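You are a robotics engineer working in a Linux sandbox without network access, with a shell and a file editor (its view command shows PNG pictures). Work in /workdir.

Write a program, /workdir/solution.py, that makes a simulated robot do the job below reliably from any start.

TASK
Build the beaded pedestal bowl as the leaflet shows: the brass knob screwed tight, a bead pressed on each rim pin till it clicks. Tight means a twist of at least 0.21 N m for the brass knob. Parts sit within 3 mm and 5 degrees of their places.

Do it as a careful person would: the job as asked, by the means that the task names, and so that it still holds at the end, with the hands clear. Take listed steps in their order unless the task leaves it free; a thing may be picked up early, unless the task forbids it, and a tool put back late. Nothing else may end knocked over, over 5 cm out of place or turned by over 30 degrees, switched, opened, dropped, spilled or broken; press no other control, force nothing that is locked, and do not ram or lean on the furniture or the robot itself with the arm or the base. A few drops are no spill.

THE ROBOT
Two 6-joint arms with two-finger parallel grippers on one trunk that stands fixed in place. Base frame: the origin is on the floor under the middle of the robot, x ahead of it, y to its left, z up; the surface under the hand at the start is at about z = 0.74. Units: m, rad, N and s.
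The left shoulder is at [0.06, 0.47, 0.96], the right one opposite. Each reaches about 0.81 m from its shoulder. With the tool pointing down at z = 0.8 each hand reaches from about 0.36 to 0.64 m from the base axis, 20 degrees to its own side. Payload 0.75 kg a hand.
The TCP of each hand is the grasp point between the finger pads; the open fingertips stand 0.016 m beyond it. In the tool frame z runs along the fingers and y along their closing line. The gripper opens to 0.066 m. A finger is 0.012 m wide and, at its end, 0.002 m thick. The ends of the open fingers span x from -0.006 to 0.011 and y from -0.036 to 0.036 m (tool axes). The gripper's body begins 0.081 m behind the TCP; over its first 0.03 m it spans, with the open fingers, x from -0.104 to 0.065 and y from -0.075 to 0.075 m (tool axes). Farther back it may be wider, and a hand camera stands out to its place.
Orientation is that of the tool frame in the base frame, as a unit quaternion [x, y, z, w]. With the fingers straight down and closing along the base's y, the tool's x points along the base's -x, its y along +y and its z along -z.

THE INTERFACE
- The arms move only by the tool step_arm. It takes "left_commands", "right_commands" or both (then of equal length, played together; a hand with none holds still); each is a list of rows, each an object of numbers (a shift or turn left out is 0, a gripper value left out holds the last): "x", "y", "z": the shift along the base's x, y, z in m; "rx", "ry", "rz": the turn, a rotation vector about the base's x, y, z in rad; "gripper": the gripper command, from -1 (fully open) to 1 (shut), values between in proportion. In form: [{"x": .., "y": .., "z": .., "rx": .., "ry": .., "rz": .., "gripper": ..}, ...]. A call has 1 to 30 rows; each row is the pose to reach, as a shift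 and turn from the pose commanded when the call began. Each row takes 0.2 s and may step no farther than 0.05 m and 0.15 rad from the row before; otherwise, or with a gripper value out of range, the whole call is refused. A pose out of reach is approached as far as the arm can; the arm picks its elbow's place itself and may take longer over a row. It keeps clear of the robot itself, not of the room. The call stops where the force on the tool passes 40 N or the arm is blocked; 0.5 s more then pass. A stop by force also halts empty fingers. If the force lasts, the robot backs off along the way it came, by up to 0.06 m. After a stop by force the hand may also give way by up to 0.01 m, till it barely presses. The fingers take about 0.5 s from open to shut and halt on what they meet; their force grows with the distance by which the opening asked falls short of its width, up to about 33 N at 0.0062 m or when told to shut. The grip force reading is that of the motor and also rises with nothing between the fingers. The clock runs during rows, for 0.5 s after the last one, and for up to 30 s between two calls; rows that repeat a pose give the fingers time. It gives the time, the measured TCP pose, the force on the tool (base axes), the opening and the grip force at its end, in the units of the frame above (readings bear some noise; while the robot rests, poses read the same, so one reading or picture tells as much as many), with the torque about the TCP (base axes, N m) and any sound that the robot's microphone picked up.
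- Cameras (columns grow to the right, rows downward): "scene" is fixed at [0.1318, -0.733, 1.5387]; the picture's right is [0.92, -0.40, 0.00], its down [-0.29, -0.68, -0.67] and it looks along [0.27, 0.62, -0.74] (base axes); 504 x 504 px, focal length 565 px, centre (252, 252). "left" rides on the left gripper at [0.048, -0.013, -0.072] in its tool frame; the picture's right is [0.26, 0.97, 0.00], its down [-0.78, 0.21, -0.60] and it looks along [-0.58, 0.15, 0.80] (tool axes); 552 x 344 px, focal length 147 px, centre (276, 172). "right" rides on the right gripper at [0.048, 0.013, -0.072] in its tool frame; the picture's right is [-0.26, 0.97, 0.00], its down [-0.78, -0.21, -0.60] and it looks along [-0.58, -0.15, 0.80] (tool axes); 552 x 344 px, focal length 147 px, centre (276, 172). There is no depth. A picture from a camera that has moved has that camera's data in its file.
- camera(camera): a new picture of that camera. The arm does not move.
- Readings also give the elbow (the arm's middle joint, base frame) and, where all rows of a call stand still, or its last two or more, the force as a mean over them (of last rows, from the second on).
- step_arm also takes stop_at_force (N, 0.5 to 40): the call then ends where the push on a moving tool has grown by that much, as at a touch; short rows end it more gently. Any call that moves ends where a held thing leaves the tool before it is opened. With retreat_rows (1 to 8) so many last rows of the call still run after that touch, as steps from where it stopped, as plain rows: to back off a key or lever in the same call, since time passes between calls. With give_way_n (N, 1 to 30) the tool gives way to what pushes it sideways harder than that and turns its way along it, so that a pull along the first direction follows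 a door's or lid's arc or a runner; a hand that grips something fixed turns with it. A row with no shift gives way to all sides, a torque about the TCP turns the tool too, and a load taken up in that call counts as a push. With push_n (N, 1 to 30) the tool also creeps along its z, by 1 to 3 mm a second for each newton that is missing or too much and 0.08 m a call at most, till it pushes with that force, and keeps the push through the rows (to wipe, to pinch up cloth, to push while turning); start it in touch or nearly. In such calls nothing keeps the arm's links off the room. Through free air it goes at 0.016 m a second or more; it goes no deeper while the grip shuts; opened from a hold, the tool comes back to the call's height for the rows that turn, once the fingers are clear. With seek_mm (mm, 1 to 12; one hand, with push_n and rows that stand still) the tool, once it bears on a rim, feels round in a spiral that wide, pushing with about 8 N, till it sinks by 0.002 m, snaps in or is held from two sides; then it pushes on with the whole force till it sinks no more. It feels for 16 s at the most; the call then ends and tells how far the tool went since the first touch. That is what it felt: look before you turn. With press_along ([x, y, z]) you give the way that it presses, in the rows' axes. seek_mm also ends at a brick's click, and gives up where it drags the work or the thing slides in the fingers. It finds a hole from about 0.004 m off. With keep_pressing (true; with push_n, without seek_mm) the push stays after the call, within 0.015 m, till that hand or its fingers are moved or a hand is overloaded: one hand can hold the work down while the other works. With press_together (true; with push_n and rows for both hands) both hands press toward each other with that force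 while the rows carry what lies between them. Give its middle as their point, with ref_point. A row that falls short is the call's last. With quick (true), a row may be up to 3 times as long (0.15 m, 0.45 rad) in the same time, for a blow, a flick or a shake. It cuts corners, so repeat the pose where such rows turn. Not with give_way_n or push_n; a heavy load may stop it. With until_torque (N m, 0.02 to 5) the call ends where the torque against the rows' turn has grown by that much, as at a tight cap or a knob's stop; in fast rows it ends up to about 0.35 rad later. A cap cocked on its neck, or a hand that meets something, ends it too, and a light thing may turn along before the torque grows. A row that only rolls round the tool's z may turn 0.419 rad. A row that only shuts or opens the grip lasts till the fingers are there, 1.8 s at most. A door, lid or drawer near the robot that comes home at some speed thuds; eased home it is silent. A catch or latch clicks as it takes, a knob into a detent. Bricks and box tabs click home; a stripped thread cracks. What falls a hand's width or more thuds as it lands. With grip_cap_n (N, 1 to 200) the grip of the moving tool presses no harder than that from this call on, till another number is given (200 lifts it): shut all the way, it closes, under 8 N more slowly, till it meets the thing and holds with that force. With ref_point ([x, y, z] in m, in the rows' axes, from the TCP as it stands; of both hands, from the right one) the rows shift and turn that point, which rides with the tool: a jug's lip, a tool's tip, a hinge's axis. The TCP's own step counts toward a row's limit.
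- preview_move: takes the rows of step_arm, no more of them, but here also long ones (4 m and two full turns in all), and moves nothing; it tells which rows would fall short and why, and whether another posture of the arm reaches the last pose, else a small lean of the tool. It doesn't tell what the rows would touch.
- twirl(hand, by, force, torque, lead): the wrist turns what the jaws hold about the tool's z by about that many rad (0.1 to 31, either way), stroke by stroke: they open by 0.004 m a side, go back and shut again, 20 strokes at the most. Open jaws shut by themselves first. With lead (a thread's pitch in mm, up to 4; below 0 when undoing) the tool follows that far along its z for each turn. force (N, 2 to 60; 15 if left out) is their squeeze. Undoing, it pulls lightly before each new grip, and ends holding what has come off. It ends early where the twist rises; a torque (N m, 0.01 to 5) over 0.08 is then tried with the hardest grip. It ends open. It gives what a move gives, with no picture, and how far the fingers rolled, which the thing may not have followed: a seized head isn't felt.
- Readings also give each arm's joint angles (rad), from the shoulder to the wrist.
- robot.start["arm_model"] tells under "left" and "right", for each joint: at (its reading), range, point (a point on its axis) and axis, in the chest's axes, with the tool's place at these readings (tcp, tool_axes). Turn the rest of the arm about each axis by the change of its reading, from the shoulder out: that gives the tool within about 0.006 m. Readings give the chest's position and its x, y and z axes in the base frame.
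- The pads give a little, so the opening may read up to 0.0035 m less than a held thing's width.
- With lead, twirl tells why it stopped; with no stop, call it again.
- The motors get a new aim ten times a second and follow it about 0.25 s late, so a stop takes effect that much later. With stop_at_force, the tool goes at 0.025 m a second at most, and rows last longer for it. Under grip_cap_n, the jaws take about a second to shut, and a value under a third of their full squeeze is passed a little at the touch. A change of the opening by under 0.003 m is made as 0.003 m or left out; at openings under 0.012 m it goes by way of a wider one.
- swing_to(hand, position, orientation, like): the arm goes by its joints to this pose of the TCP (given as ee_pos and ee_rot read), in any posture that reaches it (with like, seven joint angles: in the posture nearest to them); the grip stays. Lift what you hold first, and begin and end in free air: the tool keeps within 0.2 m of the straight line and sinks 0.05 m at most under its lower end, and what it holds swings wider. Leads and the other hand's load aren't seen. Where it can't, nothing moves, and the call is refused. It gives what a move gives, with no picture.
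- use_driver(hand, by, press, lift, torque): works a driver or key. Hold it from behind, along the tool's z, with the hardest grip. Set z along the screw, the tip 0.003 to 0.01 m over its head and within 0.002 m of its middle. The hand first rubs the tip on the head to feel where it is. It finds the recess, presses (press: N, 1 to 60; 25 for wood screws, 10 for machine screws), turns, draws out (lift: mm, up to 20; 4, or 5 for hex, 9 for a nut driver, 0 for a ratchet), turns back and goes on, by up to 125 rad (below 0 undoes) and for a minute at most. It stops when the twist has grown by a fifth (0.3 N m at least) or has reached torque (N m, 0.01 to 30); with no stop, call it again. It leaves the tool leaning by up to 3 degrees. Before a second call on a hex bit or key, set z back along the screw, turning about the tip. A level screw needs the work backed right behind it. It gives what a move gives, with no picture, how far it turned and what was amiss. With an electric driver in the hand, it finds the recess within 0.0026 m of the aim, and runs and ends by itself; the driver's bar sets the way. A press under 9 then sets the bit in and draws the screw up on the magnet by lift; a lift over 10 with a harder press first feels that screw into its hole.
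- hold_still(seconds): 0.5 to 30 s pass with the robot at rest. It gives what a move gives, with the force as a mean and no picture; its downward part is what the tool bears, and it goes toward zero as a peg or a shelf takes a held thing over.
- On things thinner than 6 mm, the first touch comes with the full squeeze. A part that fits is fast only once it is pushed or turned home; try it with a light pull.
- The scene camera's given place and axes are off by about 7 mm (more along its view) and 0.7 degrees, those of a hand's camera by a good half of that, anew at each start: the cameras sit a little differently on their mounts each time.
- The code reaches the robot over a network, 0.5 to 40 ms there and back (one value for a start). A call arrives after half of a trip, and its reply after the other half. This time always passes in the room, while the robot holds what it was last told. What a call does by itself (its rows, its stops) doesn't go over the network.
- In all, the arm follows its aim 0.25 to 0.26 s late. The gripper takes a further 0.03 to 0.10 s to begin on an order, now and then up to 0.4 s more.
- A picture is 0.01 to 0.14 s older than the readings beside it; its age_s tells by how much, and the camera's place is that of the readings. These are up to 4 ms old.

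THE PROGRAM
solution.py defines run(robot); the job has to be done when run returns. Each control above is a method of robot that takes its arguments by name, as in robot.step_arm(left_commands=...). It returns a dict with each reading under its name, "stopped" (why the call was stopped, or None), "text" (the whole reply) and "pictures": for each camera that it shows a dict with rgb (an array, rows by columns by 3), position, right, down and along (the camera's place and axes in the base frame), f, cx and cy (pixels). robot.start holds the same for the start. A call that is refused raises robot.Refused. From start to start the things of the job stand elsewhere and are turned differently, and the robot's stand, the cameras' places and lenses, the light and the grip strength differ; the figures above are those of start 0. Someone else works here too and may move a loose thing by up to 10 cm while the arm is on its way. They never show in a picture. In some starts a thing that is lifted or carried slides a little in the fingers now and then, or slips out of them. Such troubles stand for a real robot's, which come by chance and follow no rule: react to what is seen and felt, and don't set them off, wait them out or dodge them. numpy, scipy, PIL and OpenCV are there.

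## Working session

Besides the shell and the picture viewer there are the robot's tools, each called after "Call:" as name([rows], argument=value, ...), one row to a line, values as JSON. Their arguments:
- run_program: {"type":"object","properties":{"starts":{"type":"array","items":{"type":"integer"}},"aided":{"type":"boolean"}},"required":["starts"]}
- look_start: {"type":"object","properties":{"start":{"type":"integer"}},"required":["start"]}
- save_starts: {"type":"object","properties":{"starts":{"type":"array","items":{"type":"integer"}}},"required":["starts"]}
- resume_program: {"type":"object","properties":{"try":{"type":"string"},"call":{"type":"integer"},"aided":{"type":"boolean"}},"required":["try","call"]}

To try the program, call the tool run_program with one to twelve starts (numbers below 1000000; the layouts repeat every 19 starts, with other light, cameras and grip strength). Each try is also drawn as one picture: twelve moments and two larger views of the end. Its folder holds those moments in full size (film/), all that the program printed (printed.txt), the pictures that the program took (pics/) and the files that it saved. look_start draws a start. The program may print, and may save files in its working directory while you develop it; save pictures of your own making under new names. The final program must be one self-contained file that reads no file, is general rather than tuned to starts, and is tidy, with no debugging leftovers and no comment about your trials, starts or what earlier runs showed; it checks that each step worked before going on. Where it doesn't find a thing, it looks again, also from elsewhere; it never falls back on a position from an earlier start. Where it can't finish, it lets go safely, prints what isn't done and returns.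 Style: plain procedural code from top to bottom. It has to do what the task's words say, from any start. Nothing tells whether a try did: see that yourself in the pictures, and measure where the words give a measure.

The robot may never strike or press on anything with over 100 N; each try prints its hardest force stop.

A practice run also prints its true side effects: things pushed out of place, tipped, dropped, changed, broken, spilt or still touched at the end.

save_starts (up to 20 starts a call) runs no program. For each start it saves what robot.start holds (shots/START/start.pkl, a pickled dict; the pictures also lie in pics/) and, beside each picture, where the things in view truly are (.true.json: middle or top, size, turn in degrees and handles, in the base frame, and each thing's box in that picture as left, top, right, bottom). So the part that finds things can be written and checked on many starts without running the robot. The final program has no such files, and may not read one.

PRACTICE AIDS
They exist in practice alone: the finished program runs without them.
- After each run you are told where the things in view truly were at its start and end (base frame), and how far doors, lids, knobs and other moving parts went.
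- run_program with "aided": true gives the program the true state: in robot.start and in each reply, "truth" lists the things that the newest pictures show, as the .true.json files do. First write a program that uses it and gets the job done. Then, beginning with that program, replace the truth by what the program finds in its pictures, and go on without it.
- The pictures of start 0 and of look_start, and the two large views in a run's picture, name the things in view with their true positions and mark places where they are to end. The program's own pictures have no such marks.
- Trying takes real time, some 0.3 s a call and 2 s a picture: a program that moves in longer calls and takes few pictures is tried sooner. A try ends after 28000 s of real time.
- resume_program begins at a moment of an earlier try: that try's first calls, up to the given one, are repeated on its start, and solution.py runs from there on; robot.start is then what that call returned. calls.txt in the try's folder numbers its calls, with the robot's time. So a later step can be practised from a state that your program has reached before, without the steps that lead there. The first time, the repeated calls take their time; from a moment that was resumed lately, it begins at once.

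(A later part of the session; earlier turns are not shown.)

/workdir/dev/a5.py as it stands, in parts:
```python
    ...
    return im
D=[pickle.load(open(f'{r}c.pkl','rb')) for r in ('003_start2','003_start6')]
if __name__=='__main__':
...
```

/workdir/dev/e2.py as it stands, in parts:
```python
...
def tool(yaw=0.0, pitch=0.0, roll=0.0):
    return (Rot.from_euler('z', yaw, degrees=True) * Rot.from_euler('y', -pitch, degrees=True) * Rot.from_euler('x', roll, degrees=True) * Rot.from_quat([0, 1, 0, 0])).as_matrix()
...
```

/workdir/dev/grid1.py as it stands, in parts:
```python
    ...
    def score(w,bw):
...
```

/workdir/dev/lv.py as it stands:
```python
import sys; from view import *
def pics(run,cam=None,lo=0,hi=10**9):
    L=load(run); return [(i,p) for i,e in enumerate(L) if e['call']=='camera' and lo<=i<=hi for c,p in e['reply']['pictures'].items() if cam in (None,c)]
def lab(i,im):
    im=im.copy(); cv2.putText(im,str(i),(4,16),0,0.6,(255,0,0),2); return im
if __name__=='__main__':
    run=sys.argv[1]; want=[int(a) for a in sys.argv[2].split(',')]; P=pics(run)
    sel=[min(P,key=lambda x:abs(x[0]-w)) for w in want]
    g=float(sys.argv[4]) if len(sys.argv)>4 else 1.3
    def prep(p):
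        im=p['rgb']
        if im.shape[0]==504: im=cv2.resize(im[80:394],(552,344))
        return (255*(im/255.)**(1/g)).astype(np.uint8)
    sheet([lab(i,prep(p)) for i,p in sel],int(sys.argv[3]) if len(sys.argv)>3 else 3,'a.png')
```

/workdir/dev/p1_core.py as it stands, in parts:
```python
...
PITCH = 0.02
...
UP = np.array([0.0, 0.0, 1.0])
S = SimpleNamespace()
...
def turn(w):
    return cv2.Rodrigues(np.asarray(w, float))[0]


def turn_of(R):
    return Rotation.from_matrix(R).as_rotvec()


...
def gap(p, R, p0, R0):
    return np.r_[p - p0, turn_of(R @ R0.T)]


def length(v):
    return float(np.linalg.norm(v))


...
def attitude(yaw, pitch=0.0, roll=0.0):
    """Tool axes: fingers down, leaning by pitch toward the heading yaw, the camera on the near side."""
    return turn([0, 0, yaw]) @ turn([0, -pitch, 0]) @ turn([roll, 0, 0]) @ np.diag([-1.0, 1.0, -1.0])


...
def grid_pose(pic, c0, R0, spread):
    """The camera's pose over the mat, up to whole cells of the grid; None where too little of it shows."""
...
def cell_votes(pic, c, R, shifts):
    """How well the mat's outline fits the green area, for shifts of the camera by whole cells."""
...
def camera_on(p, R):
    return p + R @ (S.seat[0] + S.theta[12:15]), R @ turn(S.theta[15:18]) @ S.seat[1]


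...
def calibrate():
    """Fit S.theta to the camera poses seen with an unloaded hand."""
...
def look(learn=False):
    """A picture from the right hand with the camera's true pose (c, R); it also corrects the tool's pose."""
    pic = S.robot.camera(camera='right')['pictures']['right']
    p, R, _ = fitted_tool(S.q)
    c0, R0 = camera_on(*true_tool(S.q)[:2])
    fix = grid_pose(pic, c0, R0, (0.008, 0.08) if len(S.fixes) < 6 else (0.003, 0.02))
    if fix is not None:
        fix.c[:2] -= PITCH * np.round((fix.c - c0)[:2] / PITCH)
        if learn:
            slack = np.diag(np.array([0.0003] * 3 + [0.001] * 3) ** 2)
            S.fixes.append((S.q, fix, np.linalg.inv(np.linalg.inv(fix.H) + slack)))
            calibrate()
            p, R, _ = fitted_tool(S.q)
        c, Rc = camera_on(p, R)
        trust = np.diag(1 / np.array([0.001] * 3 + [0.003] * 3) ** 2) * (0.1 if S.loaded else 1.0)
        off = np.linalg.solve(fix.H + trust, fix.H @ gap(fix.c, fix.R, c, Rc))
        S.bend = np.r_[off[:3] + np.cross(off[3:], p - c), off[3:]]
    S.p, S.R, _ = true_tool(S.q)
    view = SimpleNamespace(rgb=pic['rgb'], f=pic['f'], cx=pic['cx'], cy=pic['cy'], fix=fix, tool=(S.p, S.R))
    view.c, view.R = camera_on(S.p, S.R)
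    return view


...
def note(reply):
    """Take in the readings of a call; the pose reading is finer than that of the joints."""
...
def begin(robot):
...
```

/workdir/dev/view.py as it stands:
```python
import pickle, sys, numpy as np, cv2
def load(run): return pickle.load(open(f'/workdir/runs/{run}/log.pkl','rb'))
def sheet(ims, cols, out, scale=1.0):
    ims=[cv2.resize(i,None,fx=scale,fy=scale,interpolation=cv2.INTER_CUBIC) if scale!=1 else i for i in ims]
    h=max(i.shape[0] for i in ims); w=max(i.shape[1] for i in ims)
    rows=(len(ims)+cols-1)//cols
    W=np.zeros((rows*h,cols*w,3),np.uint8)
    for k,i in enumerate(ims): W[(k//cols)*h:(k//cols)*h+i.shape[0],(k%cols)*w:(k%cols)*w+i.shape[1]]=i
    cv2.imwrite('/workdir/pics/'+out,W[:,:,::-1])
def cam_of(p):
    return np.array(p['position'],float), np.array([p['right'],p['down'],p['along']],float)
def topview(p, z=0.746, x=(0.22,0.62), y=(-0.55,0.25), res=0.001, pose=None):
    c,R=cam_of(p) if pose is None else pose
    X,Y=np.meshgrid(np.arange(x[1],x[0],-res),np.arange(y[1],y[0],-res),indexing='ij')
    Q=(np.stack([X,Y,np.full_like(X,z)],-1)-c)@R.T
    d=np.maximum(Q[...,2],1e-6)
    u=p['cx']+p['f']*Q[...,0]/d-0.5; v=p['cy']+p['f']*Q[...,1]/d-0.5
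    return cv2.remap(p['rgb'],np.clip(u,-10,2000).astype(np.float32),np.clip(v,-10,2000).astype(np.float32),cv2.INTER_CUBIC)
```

View /workdir/pics/a.png

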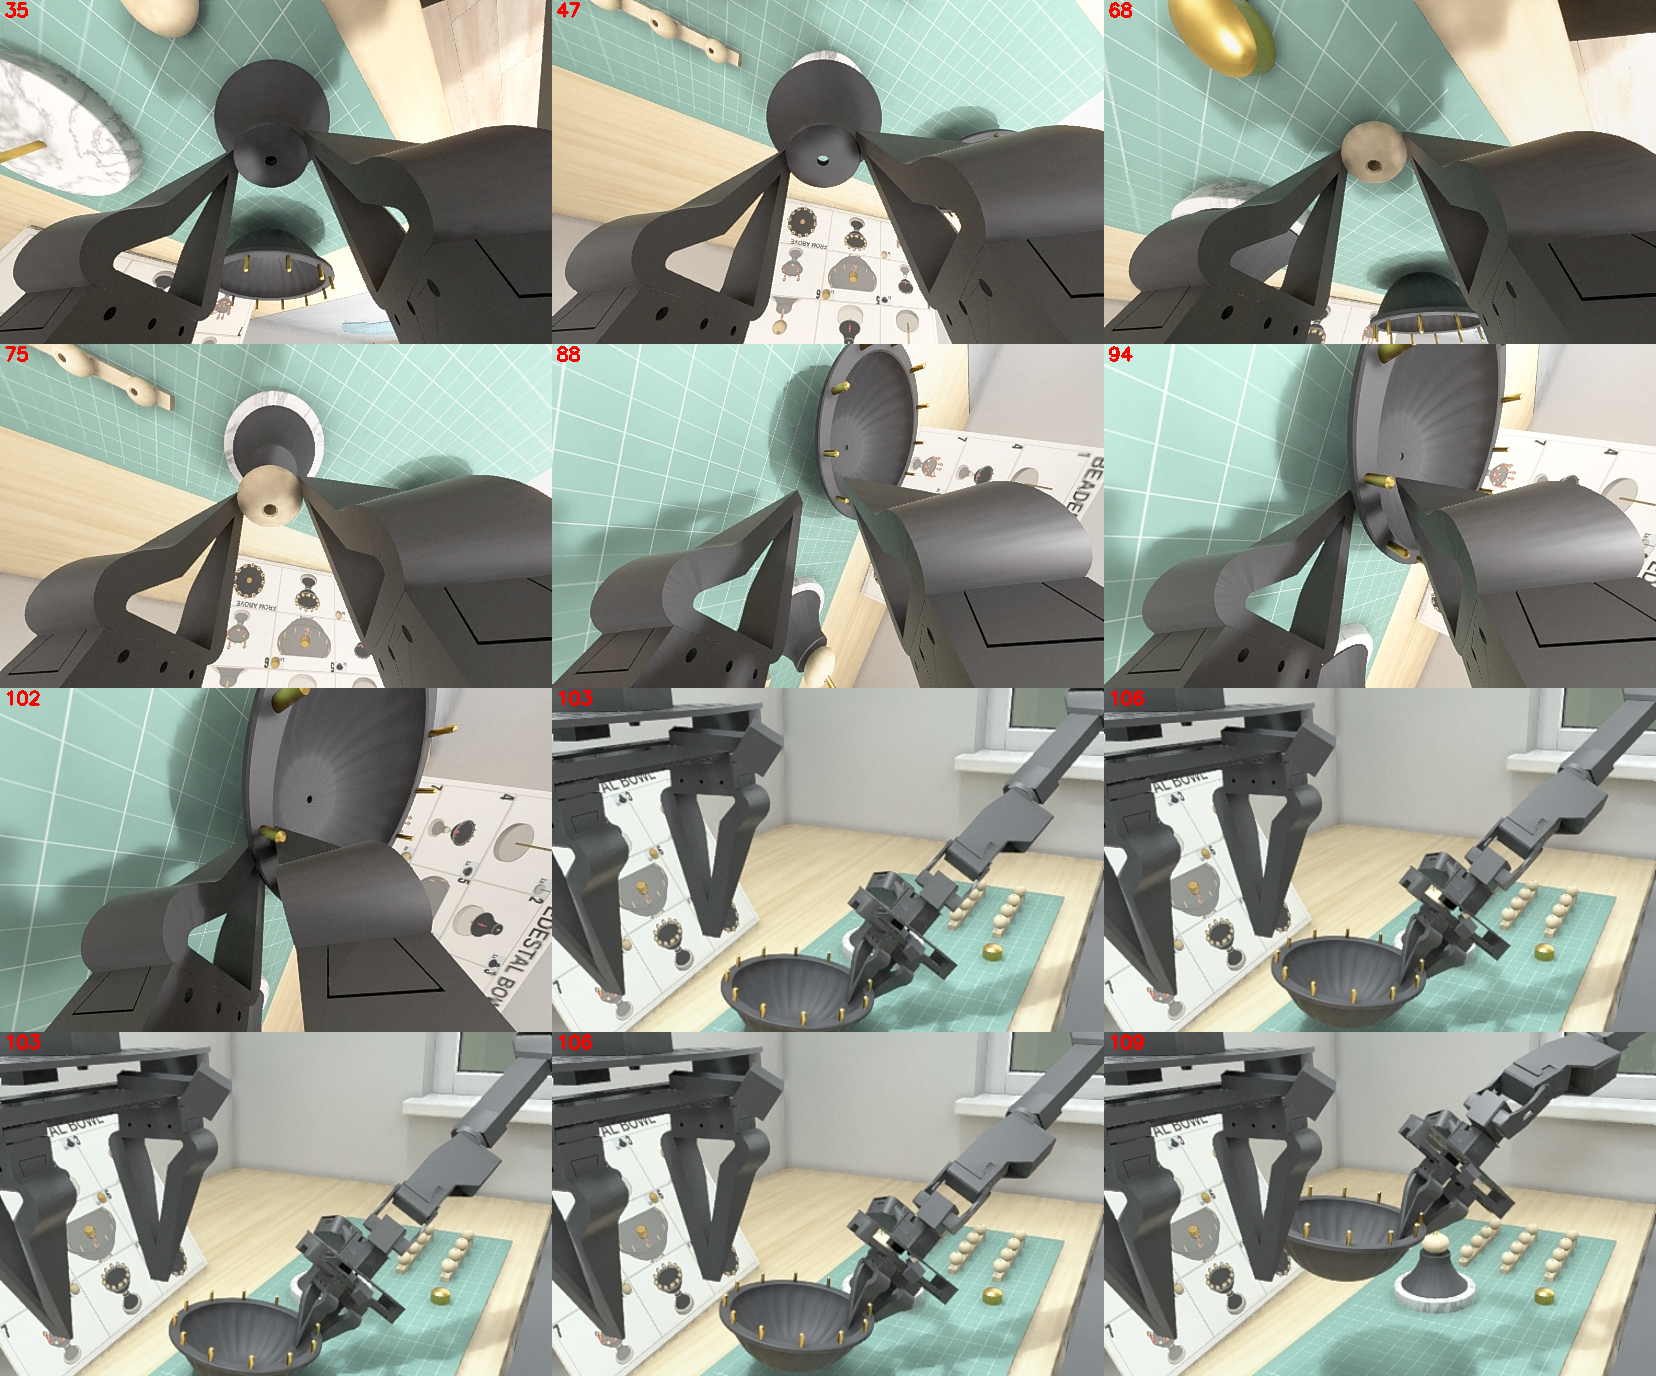

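```bash
cd /workdir
cat > dev/p2_vision.py <<'EOF'


# ---------------------------------------------------------------- seeing the parts

def revolve(profile, n=96):
    a = np.arange(n) * 2 * np.pi / n
    return np.concatenate([np.c_[r * np.cos(a), r * np.sin(a), np.full(n, z)] for r, z in profile])


def ball_profile(r, half_axis, half_height):
    z = half_axis * np.sin(np.linspace(-1, 1, 21) * np.arcsin(half_height / half_axis))
    return np.c_[r * np.sqrt(1 - (z / half_axis) ** 2), z + half_height]


def shape(name, profile, rings=(), pins=False):
    """A turned part; its frame is in the middle of its underside. Rings are edges (radius, height, darker inside)."""
    profile = np.array(profile, float)
    return SimpleNamespace(name=name, skin=revolve(profile), rings=rings, pins=pins, profile=profile,
                           radius=profile[:, 0].max(), height=profile[:, 1].max())


PLINTH = shape('plinth', [(0.06, 0.001), (0.06, 0.0175)])
FOOT = shape('foot', [(0.049, 0.0), (0.049, 0.002), (0.022, 0.052)], [(0.0037, 0.052, False)])
COLLAR = shape('collar', ball_profile(0.02, 0.0135, 0.013), [(0.0037, 0.0255, True)])
DISH = shape('dish', [(0.085, 0.052), (0.085, 0.056)], [(0.072, 0.056, False)], pins=True)
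KNOB = shape('knob', [(0.014, 0.0), (0.014, 0.015), (0.012, 0.0175), (0.007, 0.0195), (0.001, 0.02)])
BEAD = shape('bead', ball_profile(0.011, 0.011, 0.01), [(0.0027, 0.019, True)])
PIN_RING, PIN_FOOT, PIN_TOP, PIN_RADIUS = 0.079, 0.056, 0.071, 0.0024
PIN_ANGLES = np.arange(12) * np.pi / 6
FINGER = np.array([(x, y, z) for z, x0, x1, y1 in ((0.017, -0.003, 0.009, 0.003), (-0.03, -0.012, 0.021, 0.026),
                                                    (-0.05, -0.016, 0.028, 0.042), (-0.066, -0.03, 0.03, 0.042),
                                                    (-0.08, -0.06, 0.025, 0.042))
                   for x in (x0, x1) for y in (0.0, y1)])


def project(view, points):
    q = (points - view.c) @ view.R
    return view.f * q[..., :2] / np.maximum(q[..., 2:], 1e-4) + [view.cx, view.cy]


def sample(image, uv):
    uv = np.clip(uv - 0.5, -50, 5000).astype(np.float32)
    return cv2.remap(image, uv[..., 0], uv[..., 1], cv2.INTER_LINEAR)


def blot(mask, view, points, margin):
    hull = cv2.convexHull(np.clip(project(view, points), -3000, 3000).astype(np.float32)).round().astype(np.int32)
    cv2.fillConvexPoly(mask, hull, 0)
    cv2.polylines(mask, [hull], True, 0, 2 * margin + 1)


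def prepare(view):
    """Add the picture as numbers, and where it is clear of the fingers."""
    view.image = view.rgb.astype(np.float32)
    view.clear = np.zeros(view.rgb.shape[:2], np.float32)
    view.clear[2:-2, 2:-2] = 1
    for side in (-1, 1):
        blot(view.clear, view, view.tool[0] + ((FINGER + [0, view.width / 2, 0]) * [1, side, 1]) @ view.tool[1].T, 1)
    return view


def outline(view, part, p, R):
    """Points on the part's silhouette and rings, their outward normals in the picture, and their kind."""
    skin = p + part.skin @ R.T
    uv = project(view, skin)
    a = np.arange(72) * np.pi / 36
    normal = np.c_[np.cos(a), np.sin(a)]
    index = (uv @ normal.T).argmax(0)
    keep = np.unique(index, return_index=True)[1]
    points, normals, kinds = [skin[index[keep]]], [normal[keep]], [np.zeros(len(keep), int)]
    for r, z, dark in part.rings:
        ring = p + revolve([(r, z)], 60 if r > 0.01 else 16) @ R.T
        uv = project(view, ring)
        along = np.roll(uv, 1, 0) - np.roll(uv, -1, 0)
        n = np.c_[along[:, 1], -along[:, 0]] / np.maximum(np.hypot(*along.T), 1e-6)[:, None]
        points.append(ring)
        normals.append(n * np.sign(((uv - uv.mean(0)) * n).sum()))
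        kinds.append(np.full(len(ring), 2 if dark else 1))
    return np.concatenate(points), np.concatenate(normals), np.concatenate(kinds)


def peak(score):
    """Place (in samples, between them) and height of each row's maximum."""
    k = np.clip(score.argmax(1), 1, score.shape[1] - 2)
    a, b, c = (score[np.arange(len(k)), k + i] for i in (-1, 0, 1))
    return k + np.clip(0.5 * (a - c) / np.minimum(a - 2 * b + c, -1e-6), -1, 1), np.where((b >= a) & (b >= c), b, 0)


def edge_offsets(view, uv, normal, kind, reach):
    """How far along its normal the picture's edge lies from each point, and how plain it is (0 to 1)."""
    t = np.arange(-reach - 1, reach + 1.01, 0.5)
    line = uv[:, None] + t[None, :, None] * normal[:, None]
    side = np.c_[-normal[:, 1], normal[:, 0]][:, None] * 0.6
    colour = (sample(view.image, line - side) + sample(view.image, line + side)) / 2
    rise = colour[:, 4:] - colour[:, :-4]
    bright = rise.mean(2)
    strength = abs(bright) + 1.5 * np.linalg.norm(rise - bright[..., None], axis=2)
    strength = np.where(kind[:, None] == 2, np.maximum(bright, 0), strength)
    place, height = peak(strength * (1 - 0.3 * (t[2:-2] / reach) ** 2))
    offset = t[2] + 0.5 * place
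    seen = sample(view.clear, uv[:, None] + (offset[:, None] + [-1.5, 1.5])[..., None] * normal[:, None]).min(1) > 0.99
    return offset, np.clip((height - 5) / 20, 0, 1), seen


def pin_points(p, R, z):
    return p + np.c_[PIN_RING * np.cos(PIN_ANGLES), PIN_RING * np.sin(PIN_ANGLES), np.full(12, z)] @ R.T


def pin_offsets(view, p, R, reach, skip):
    """The same for the sides of the pins, as yellow stripes on the dark dish."""
    base, top = pin_points(p, R, PIN_FOOT), pin_points(p, R, PIN_TOP)
    out = []
    for k in range(12):
        a, b = project(view, np.array([base[k], top[k]]))
        if k in skip or (base[k] - view.c) @ view.R[:, 2] < 0.02:
            continue
        middle = (base[k] + top[k]) / 2
        n = np.array([b[1] - a[1], a[0] - b[0]]) / max(length(b - a), 1e-6)
        across = np.cross(R[:, 2], middle - view.c)
        half = abs((project(view, middle + PIN_RADIUS * across / max(length(across), 1e-9)) - project(view, middle)) @ n)
        t = np.arange(-reach, reach + 0.01, 0.5)
        for share in (0.15, 0.5, 0.85):
            point = base[k] + share * (top[k] - base[k])
            line = project(view, point) + (t[None] + (half * np.array([-0.6, 0, 0.6, -1, 1]) + [0, 0, 0, -2, 2])[:, None])[..., None] * n
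            colour = sample(view.image, line)
            yellow = (colour[..., 0] + colour[..., 1] - 2 * colour[..., 2]) / (colour.sum(2) + 60)
            place, height = peak((yellow[:3].mean(0) - yellow[3:].max(0))[None])
            seen = sample(view.clear, line).min() > 0.99
            out.append((point, n, t[0] + 0.5 * place[0], np.clip((height[0] - 0.04) / 0.12, 0, 1), seen))
    return [np.array(column) for column in zip(*out)]


def fit_part(views, part, p0, R0, spread, reaches=(6, 4, 3, 2, 2), skip=()):
    """Fit a part's pose to pictures. spread: how far off its place (3) and turn (3) may be."""
    p, R, swell = p0.copy(), R0.copy(), 0.0
    prior = 1 / np.r_[spread, 0.4] ** 2
    for reach in reaches:
        rows, misses, weights, kinds, plain = [], [], [], [], []
        for view in views:
            points, normal, kind = outline(view, part, p, R)
            offset, quality, seen = edge_offsets(view, project(view, points), normal, kind, reach)
            found = [points, normal, offset, quality, seen, kind]
            pins = pin_offsets(view, p, R, reach, skip) if part.pins else []
            if pins:
                found = [np.concatenate(pair) for pair in zip(found, pins + [np.full(len(pins[0]), 3)])]
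            seen = found[4] & ((found[0] - view.c) @ view.R[:, 2] > 0.02)
            points, normal, offset, quality, _, kind = (column[seen] for column in found)
            q = (points - view.c) @ view.R
            pull = np.c_[normal, -(normal * q[:, :2]).sum(1) / q[:, 2]] * (view.f / q[:, 2:]) @ view.R.T
            rows.append(np.c_[pull, np.cross(points - p, pull), kind == 0])
            misses.append(offset - swell * (kind == 0))
            weights.append(quality)
            kinds.append(kind)
        J, miss, quality, kind = (np.concatenate(column) for column in (rows, misses, weights, kinds))
        step = np.zeros(7)
        for soft in (reach, reach / 2, max(reach / 4, 0.7), max(reach / 4, 0.7)):
            w = quality / (1 + ((miss - J @ step) / soft) ** 2) ** 2 / 0.7 ** 2
            H = (J * w[:, None]).T @ J + np.diag(prior)
            step = np.linalg.solve(H, J.T @ (w * miss) - prior * np.r_[gap(p, R, p0, R0), swell])
        p, R, swell = p + step[:3], turn(step[3:6]) @ R, swell + step[6]
    agree = (abs(miss - J @ step) < 0.9) & (quality > 0.25)
    share = [agree[kind == k].mean() if (kind == k).sum() >= 6 else np.nan for k in range(4)]
    return SimpleNamespace(p=p, R=R, swell=swell, outline=share[0], ring=np.fmax(share[1], share[2]), pins=share[3],
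                           count=int(agree.sum()), doubt=np.sqrt(np.diag(np.linalg.inv(H))))
EOF
python3 - <<'EOF'
s=open('/workdir/dev/p1_core.py').read()
s=s.replace("fix=fix, tool=(S.p, S.R))\n    view.c, view.R = camera_on(S.p, S.R)\n    return view","fix=fix, tool=(S.p, S.R), width=S.width)\n    view.c, view.R = camera_on(S.p, S.R)\n    return prepare(view)")
open('/workdir/dev/p1_core.py','w').write(s)
EOF
cat > dev/rp.py <<'EOF'
"""Offline replay: rebuild calibrated views from a log."""
import sys, glob; sys.path.insert(0,'/workdir/dev')
from view import load, sheet, pickle, topview
for _f in sorted(glob.glob('/workdir/dev/p[1-3]_*.py')): exec(compile(open(_f).read(),_f,'exec'))
np.set_printoptions(linewidth=200,suppress=True,precision=2)
def views_of(run, learn=lambda i,n,w: n<13 or w>0.05):
    L=load(run)
    class Fake:
        start=L[0]['reply']
        def camera(self,camera): return self.cur
    F=Fake(); begin(F); out={}
    for i,e in enumerate(L[1:],1):
        if 'reply' not in e: continue
        if e['call']!='camera':
            if 'right_ee_pos' in e['reply']: note(e['reply'])
        elif e['args']['camera']=='right':
            F.cur=e['reply']
            if not S.fixes:
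                pic=F.cur['pictures']['right']; fix=grid_pose(pic,*camera_on(S.p,S.R),(0.008,0.08)); sh=np.arange(-6,7)
                if fix is None: continue
                v=cell_votes(pic,fix.c,fix.R,sh); a,b=np.unravel_index(v.argmax(),v.shape); fix.c[:2]+=PITCH*sh[[a,b]]
                S.fixes.append((S.q,fix,np.diag(1/np.array([0.001]*3+[0.003]*3)**2))); calibrate()
            out[i]=look(learn(i,len(out),S.width))
    return out
def draw(view,items,size=400,gain=1.3,full=False):
    """items: (part,p,R)"""
    pts=[]
    for part,p,R in items:
        pts.append(outline(view,part,p,R)[0])
        if part.pins: pts+= [pin_points(p,R,z) for z in (PIN_FOOT,PIN_TOP)]
    uv=project(view,np.concatenate(pts)) if pts else np.zeros((0,2))
    if full: s=size/552; o=np.zeros(2); sz=(size,int(344*s))
    else:
        w=np.clip(uv,0,[552,344]); lo,hi=w.min(0),w.max(0); s=size/max((hi-lo).max()*1.3,20); o=(lo+hi)/2-size/2/s; sz=(size,size)
    M=np.array([[s,0,-s*(o[0]-.5)-.5],[0,s,-s*(o[1]-.5)-.5]])
    im=(255*(view.rgb/255.)**(1/gain)).astype(np.uint8); im=cv2.warpAffine(im,M,sz,flags=cv2.INTER_CUBIC)
    m=cv2.warpAffine(view.clear,M,sz)>0.5; e=m^(cv2.erode(m.astype(np.uint8),np.ones((3,3),np.uint8))>0); im[e]=(255,0,255)
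    for u in (uv-o)*s:
        if abs(u).max()<5000: cv2.circle(im,(int(u[0]),int(u[1])),1,(255,0,0),-1)
    return im
TRUE=dict(plinth=(.05,0,0),foot=(-.085,.125,0),collar=(-.1,.03,0),knob=(-.1,-.05,0),dish=(.05,.255,0))
EOF
cat > dev/a7.py <<'EOF'
from rp import *
V=views_of('004_start6'); print(list(V)); I=np.eye(3); ims=[]
sur=[V[k] for k in list(V)[:12]]
for part,p in [(PLINTH,TRUE['plinth']),(FOOT,TRUE['foot']),(COLLAR,TRUE['collar']),(KNOB,TRUE['knob']),(DISH,TRUE['dish']),(BEAD,(-.02,-.192,.01)),(BEAD,(-.09,-.14,.01))]:
    p=np.array(p,float); f=fit_part(sur,part,p+[.002,-.001,0],I,[.005,.005,.002,1e-4,1e-4,.05])
    print(part.name,(f.p-p)*1000,np.degrees(turn_of(f.R)),'sw %.2f o %.2f r %.2f p %.2f'%(f.swell,f.outline,f.ring,f.pins),f.count,f.doubt*1000)
free=[.003]*3+[.1]*3
for i,part,p in [(35,FOOT,(-.085,.125,0)),(68,COLLAR,(-.1,.03,0)),(102,DISH,(.05,.255,0)),(94,DISH,(.05,.255,0))]:
    v=V[i]; f=fit_part([v],part,np.array(p,float),I,free,(10,6,4,3,2,2)); ims.append(draw(v,[(part,f.p,f.R)]))
    print(i,part.name,(f.p-p)*1000,np.degrees(turn_of(f.R)),'sw %.2f o %.2f r %.2f p %.2f'%(f.swell,f.outline,f.ring,f.pins),f.count,f.doubt*1000)
    if i==94: break
    h=v.tool[1].T@(f.p-v.tool[0]),v.tool[1].T@f.R
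    for j in {35:(37,47),68:(70,75),102:(105,108)}[i]:
        v=V[j]; f=fit_part([v],part,v.tool[0]+v.tool[1]@h[0],v.tool[1]@h[1],free,(10,6,4,3,2,2))
        print('  ',j,f.p*1000,'inhand',(v.tool[1].T@(f.p-v.tool[0])-h[0])*1000,np.degrees(turn_of(f.R)),'sw %.2f o %.2f r %.2f p %.2f'%(f.swell,f.outline,f.ring,f.pins),f.count,f.doubt*1000)
    ims.append(draw(v,[(part,f.p,f.R)]))
ims.append(draw(V[59],[(BEAD,np.array([-.09,-.14,.01]),I)]))
ims+= [draw(V[i],[],full=True) for i in (27,75,94,102)]
sheet(ims,4,'a.png')
EOF
cd dev; python3 a7.py
```

```text
[3, 5, 7, 9, 11, 13, 15, 17, 19, 21, 23, 25, 27, 29, 35, 37, 39, 41, 47, 49, 51, 53, 55, 57, 59, 61, 68, 70, 72, 74, 75, 77, 79, 81, 83, 85, 88, 94, 102, 105, 108]
plinth [ 0.29  0.26 -0.52] [-0.   -0.   -0.08] sw -0.13 o 0.88 r nan p nan 457 [ 0.08  0.06  0.16  0.1   0.1  31.   40.65]
foot [ 0.39  0.33 -0.4 ] [-0.    0.   -0.41] sw -0.18 o 1.00 r 1.00 p nan 411 [ 0.07  0.13  0.16  0.1   0.1  39.64 44.24]
collar [0.36 0.29 0.45] [0.   0.   0.12] sw -0.19 o 1.00 r 0.91 p nan 394 [ 0.07  0.09  0.16  0.1   0.1  47.13 43.83]
knob [0.33 0.32 0.5 ] [-0.   -0.   -0.34] sw -0.25 o 0.95 r nan p nan 336 [ 0.06  0.08  0.16  0.1   0.1  48.28 41.38]
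dish [-0.27 -0.9   0.97] [ 0.   -0.   -0.03] sw -0.40 o 0.86 r 0.66 p 0.80 411 [ 0.11  0.19  0.23  0.1   0.1   3.26 71.87]
bead [0.28 0.59 0.18] [ 0.   -0.    0.02] sw -0.15 o 0.77 r 1.00 p nan 485 [ 0.06  0.07  0.15  0.1   0.1  48.94 40.9 ]
bead [0.32 0.33 0.19] [-0.   -0.   -0.34] sw -0.15 o 0.78 r 1.00 p nan 490 [ 0.05  0.06  0.1   0.1   0.1  48.51 42.04]
35 foot [ 0.04  0.89 -0.86] [-0.68  0.39 -0.28] sw 0.17 o 1.00 r 1.00 p nan 78 [  0.17   0.15   0.8    6.54   6.38  59.82 349.15]
   37 [-84.44 126.69 126.63] inhand [-0.02  0.01 -0.4 ] [-0.67  0.24 -0.18] sw 0.10 o 0.97 r 0.88 p nan 73 [  0.17   0.15   0.81   6.62   6.28  58.13 351.61]
   47 [ 49.85   0.09 113.91] inhand [-0.07 -0.02 -0.06] [ -0.5    0.33 -21.01] sw 0.18 o 1.00 r 0.94 p nan 77 [  0.19   0.11   0.81   4.84   7.69  59.56 350.22]
68 collar [ 2.9   1.07 -0.14] [ 0.76 -1.74 -0.15] sw 0.12 o 1.00 r 0.94 p nan 58 [  0.41   0.33   0.81  14.    15.33  87.99 348.67]
   70 [-99.16  30.06 126.54] inhand [-0.24 -0.01  0.66] [ 0.68 -0.69 -0.52] sw 0.18 o 1.00 r 1.00 p nan 59 [  0.4    0.31   0.81  13.48  15.09  88.92 343.49]
   75 [ 49.76  -1.31 111.58] inhand [0.09 0.03 0.34] [ -0.44  -0.88 -15.84] sw 0.26 o 1.00 r 1.00 p nan 60 [  0.44   0.27   0.82  14.49  15.45  88.81 348.86]
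102 dish [ 1.6   0.58 -2.25] [ 0.37 -0.88 -1.24] sw -0.11 o 0.33 r 0.27 p 0.12 11 [  2.21   2.71   2.17  27.36  31.73  28.34 384.46]
   105 [ 51.43 255.25  20.95] inhand [ 0.64 -0.3   0.25] [ 0.26 -0.08 -2.86] sw -0.03 o 0.60 r 0.29 p 0.00 12 [  1.98   2.63   2.13  27.48  30.58  65.17 386.3 ]
   108 [ 54.43 254.74 126.64] inhand [0.13 0.01 0.48] [ 0.06 -0.61 -1.87] sw -0.03 o 0.50 r 0.32 p 0.14 13 [  1.39   2.6    1.24  26.03  18.29  21.6  384.17]
94 dish [0.23 1.66 2.26] [ 1.63 -0.68  0.02] sw -0.02 o 0.89 r 0.41 p 0.82 36 [  0.54   0.29   0.26   4.41   5.37   2.38 311.45]
```

View /workdir/pics/a.png

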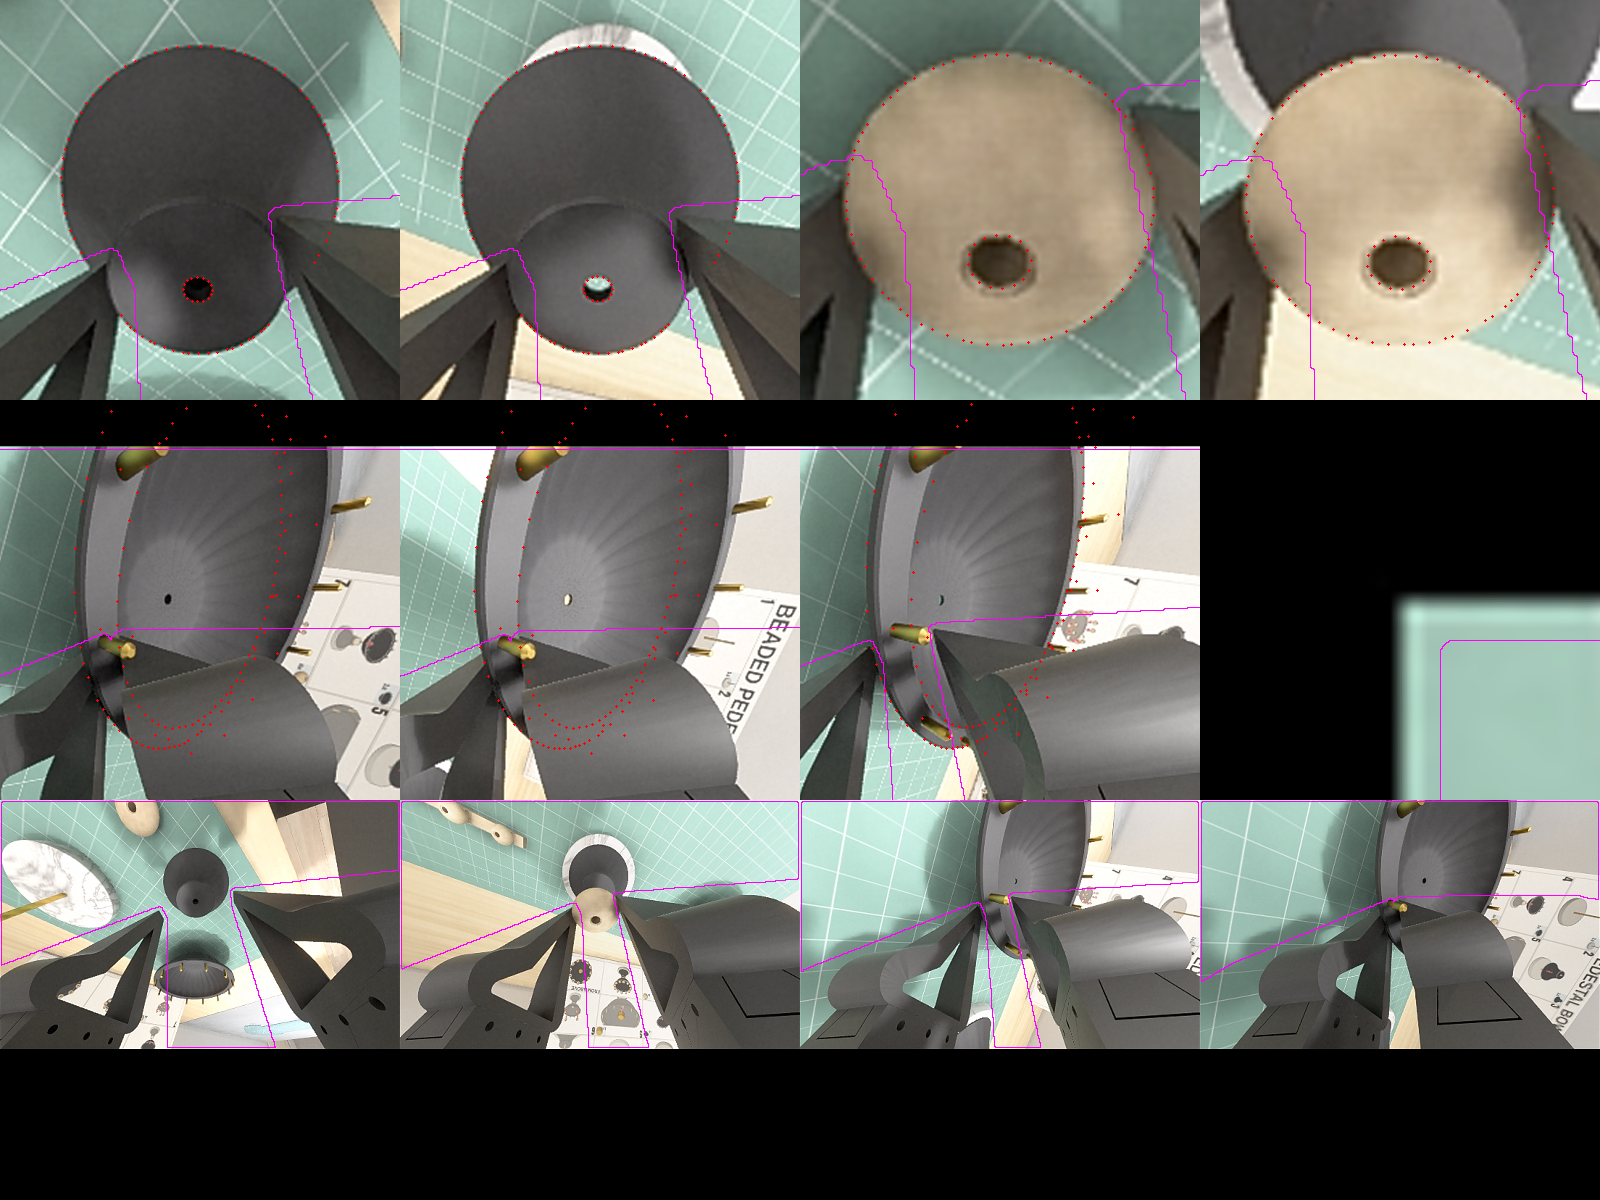

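```bash
cd /workdir
cat > dev/a8.py <<'EOF'
from rp import *
I=np.eye(3); A=[]
for run,hi in (('003_start2',88),('003_start6',88),('004_start6',95)):
    V=views_of(run,lambda i,n,w: w>0.05); A+=[v for k,v in V.items() if k<hi]
c=np.array([.0503,.2553,0])
def ringfit(c,r,z,kind=1,near=None,maxd=0.3):
    for it in range(4):
        J=[];b=[]
        for v in A:
            if length(v.c-c)>maxd: continue
            P=shape('x',[(0.0001,z)],[(r,z,kind==2)]); pts,n,k=outline(v,P,c,I); pts,n,k=pts[k>0],n[k>0],k[k>0]
            uv=project(v,pts); off,ql,seen=edge_offsets(v,uv,n,k,2); rad=(pts-c)*[1,1,0]/r
            facing=(rad@((v.c-c)*[1,1,0]))>r*0.5
            m=seen&(ql>0.4)&((pts-v.c)@v.R[:,2]>0.02)&(True if near is None else facing==near)
            J.append(np.c_[((project(v,pts+1e-4*rad)-uv)*n).sum(1),((project(v,pts+1e-4*UP)-uv)*n).sum(1)][m]*1e4); b.append(off[m])
        J=np.concatenate(J);b=np.concatenate(b); x=np.zeros(2)
        for i in range(4): w=1/(1+((b-J@x)/0.5)**2); x=np.linalg.solve((J*w[:,None]).T@J,J.T@(w*b))
        r+=x[0]; z+=x[1]
    return 'r %.2f z %.2f n %d mad %.2f'%(r*1000,z*1000,len(b),np.median(abs(b-J@x)))
print('outer far',ringfit(c,.085,.056,near=False)); print('outer near low',ringfit(c,.085,.052,near=True)); print('inner',ringfit(c,.072,.056),ringfit(c,.072,.056,near=False),ringfit(c,.072,.056,near=True)); print('hole',ringfit(c,.0035,.005))
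print('foot base',ringfit(np.array([-.0847,.1253,0]),.049,.001,near=True,maxd=.2))
print('bead hole',ringfit(np.array([-.0197,-.2437,0]),.0027,.029,2,maxd=.2),'collar hole',ringfit(np.array([-.0997,.0303,0]),.0037,.0255,2,maxd=.2))
rr=[];
for v in A:
    if length(v.c-c)>0.3: continue
    o=pin_offsets(v,c,I,2,())
    if not o: continue
    pts,n,off,ql,seen=o; m=seen&(ql>.5); rad=(pts-c)*[1,1,0]/.079; uv=project(v,pts)
    rr.append(np.c_[((project(v,pts+1e-4*rad)-uv)*n).sum(1)*1e4,((project(v,pts+1e-4*np.cross(UP,rad))-uv)*n).sum(1)*1e4,off][m])
rr=np.concatenate(rr); print('pins dr,dt',np.linalg.lstsq(rr[:,:2],rr[:,2],rcond=None)[0]*1000,np.median(abs(rr[:,2])),len(rr))
v=V[94]; f=fit_part([v],DISH,c,I,[.003]*3+[.1]*3); T=v.tool; ims=[]
for j in (102,105,108):
    v=V[j]; best=None
    for a in np.radians(np.arange(-4,24,2.)):
        Q=turn(a*np.array([-1,0,0])); p=v.tool[0]+v.tool[1]@Q@T[1].T@(c-T[0]); R=v.tool[1]@Q@T[1].T
        for sg in (1,-1):
            Q=turn(sg*a*np.array([-1,0,0])); p=v.tool[0]+v.tool[1]@Q@T[1].T@(c-T[0]); R=v.tool[1]@Q@T[1].T
            f=fit_part([v],DISH,p,R,[.004]*3+[.06]*3,(10,6,4,3,2,2))
            if best is None or f.count>best.count: best=f; ba=sg*a
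    f=best; print(j,np.degrees(ba),f.p*1000,np.degrees(turn_of(f.R)),'sw %.2f o %.2f r %.2f p %.2f'%(f.swell,f.outline,f.ring,f.pins),f.count,f.doubt*1000)
    ims.append(draw(v,[(DISH,f.p,f.R),(shape('h',[(.0035,.005)]),f.p,f.R)],size=500))
sheet(ims,3,'a.png')
EOF
cd dev; python3 a8.py
```

```text
outer far r 83.90 z 56.55 n 268 mad 0.16
outer near low r 85.19 z 52.17 n 172 mad 0.18
inner r 73.44 z 55.83 n 426 mad 0.13 r 73.45 z 55.72 n 226 mad 0.09 r 73.73 z 56.49 n 207 mad 0.22
hole r 2.11 z 5.54 n 124 mad 0.67
foot base r 48.99 z 0.37 n 199 mad 0.13
bead hole r 2.42 z 28.73 n 224 mad 0.16 collar hole r 3.48 z 24.84 n 142 mad 0.22
pins dr,dt [0.26 0.06] 0.22771301865577698 242
102 6.000000000000001 [ 56.28 262.37   8.41] [ 5.67 -7.34  1.73] sw -0.11 o 0.90 r 0.95 p 1.00 35 [  0.61   0.69   0.43   5.31   4.8    3.56 291.86]
105 4.0 [ 57.09 261.56  31.88] [ 5.36 -7.1   1.4 ] sw -0.14 o 1.00 r 0.95 p 1.00 36 [  0.57   0.64   0.42   5.2    4.61   3.52 270.55]
108 6.000000000000001 [ 59.35 261.4  137.57] [ 5.51 -7.19  0.87] sw -0.19 o 0.90 r 1.00 p 1.00 36 [  0.59   0.66   0.42   5.28   4.74   3.37 287.26]
```

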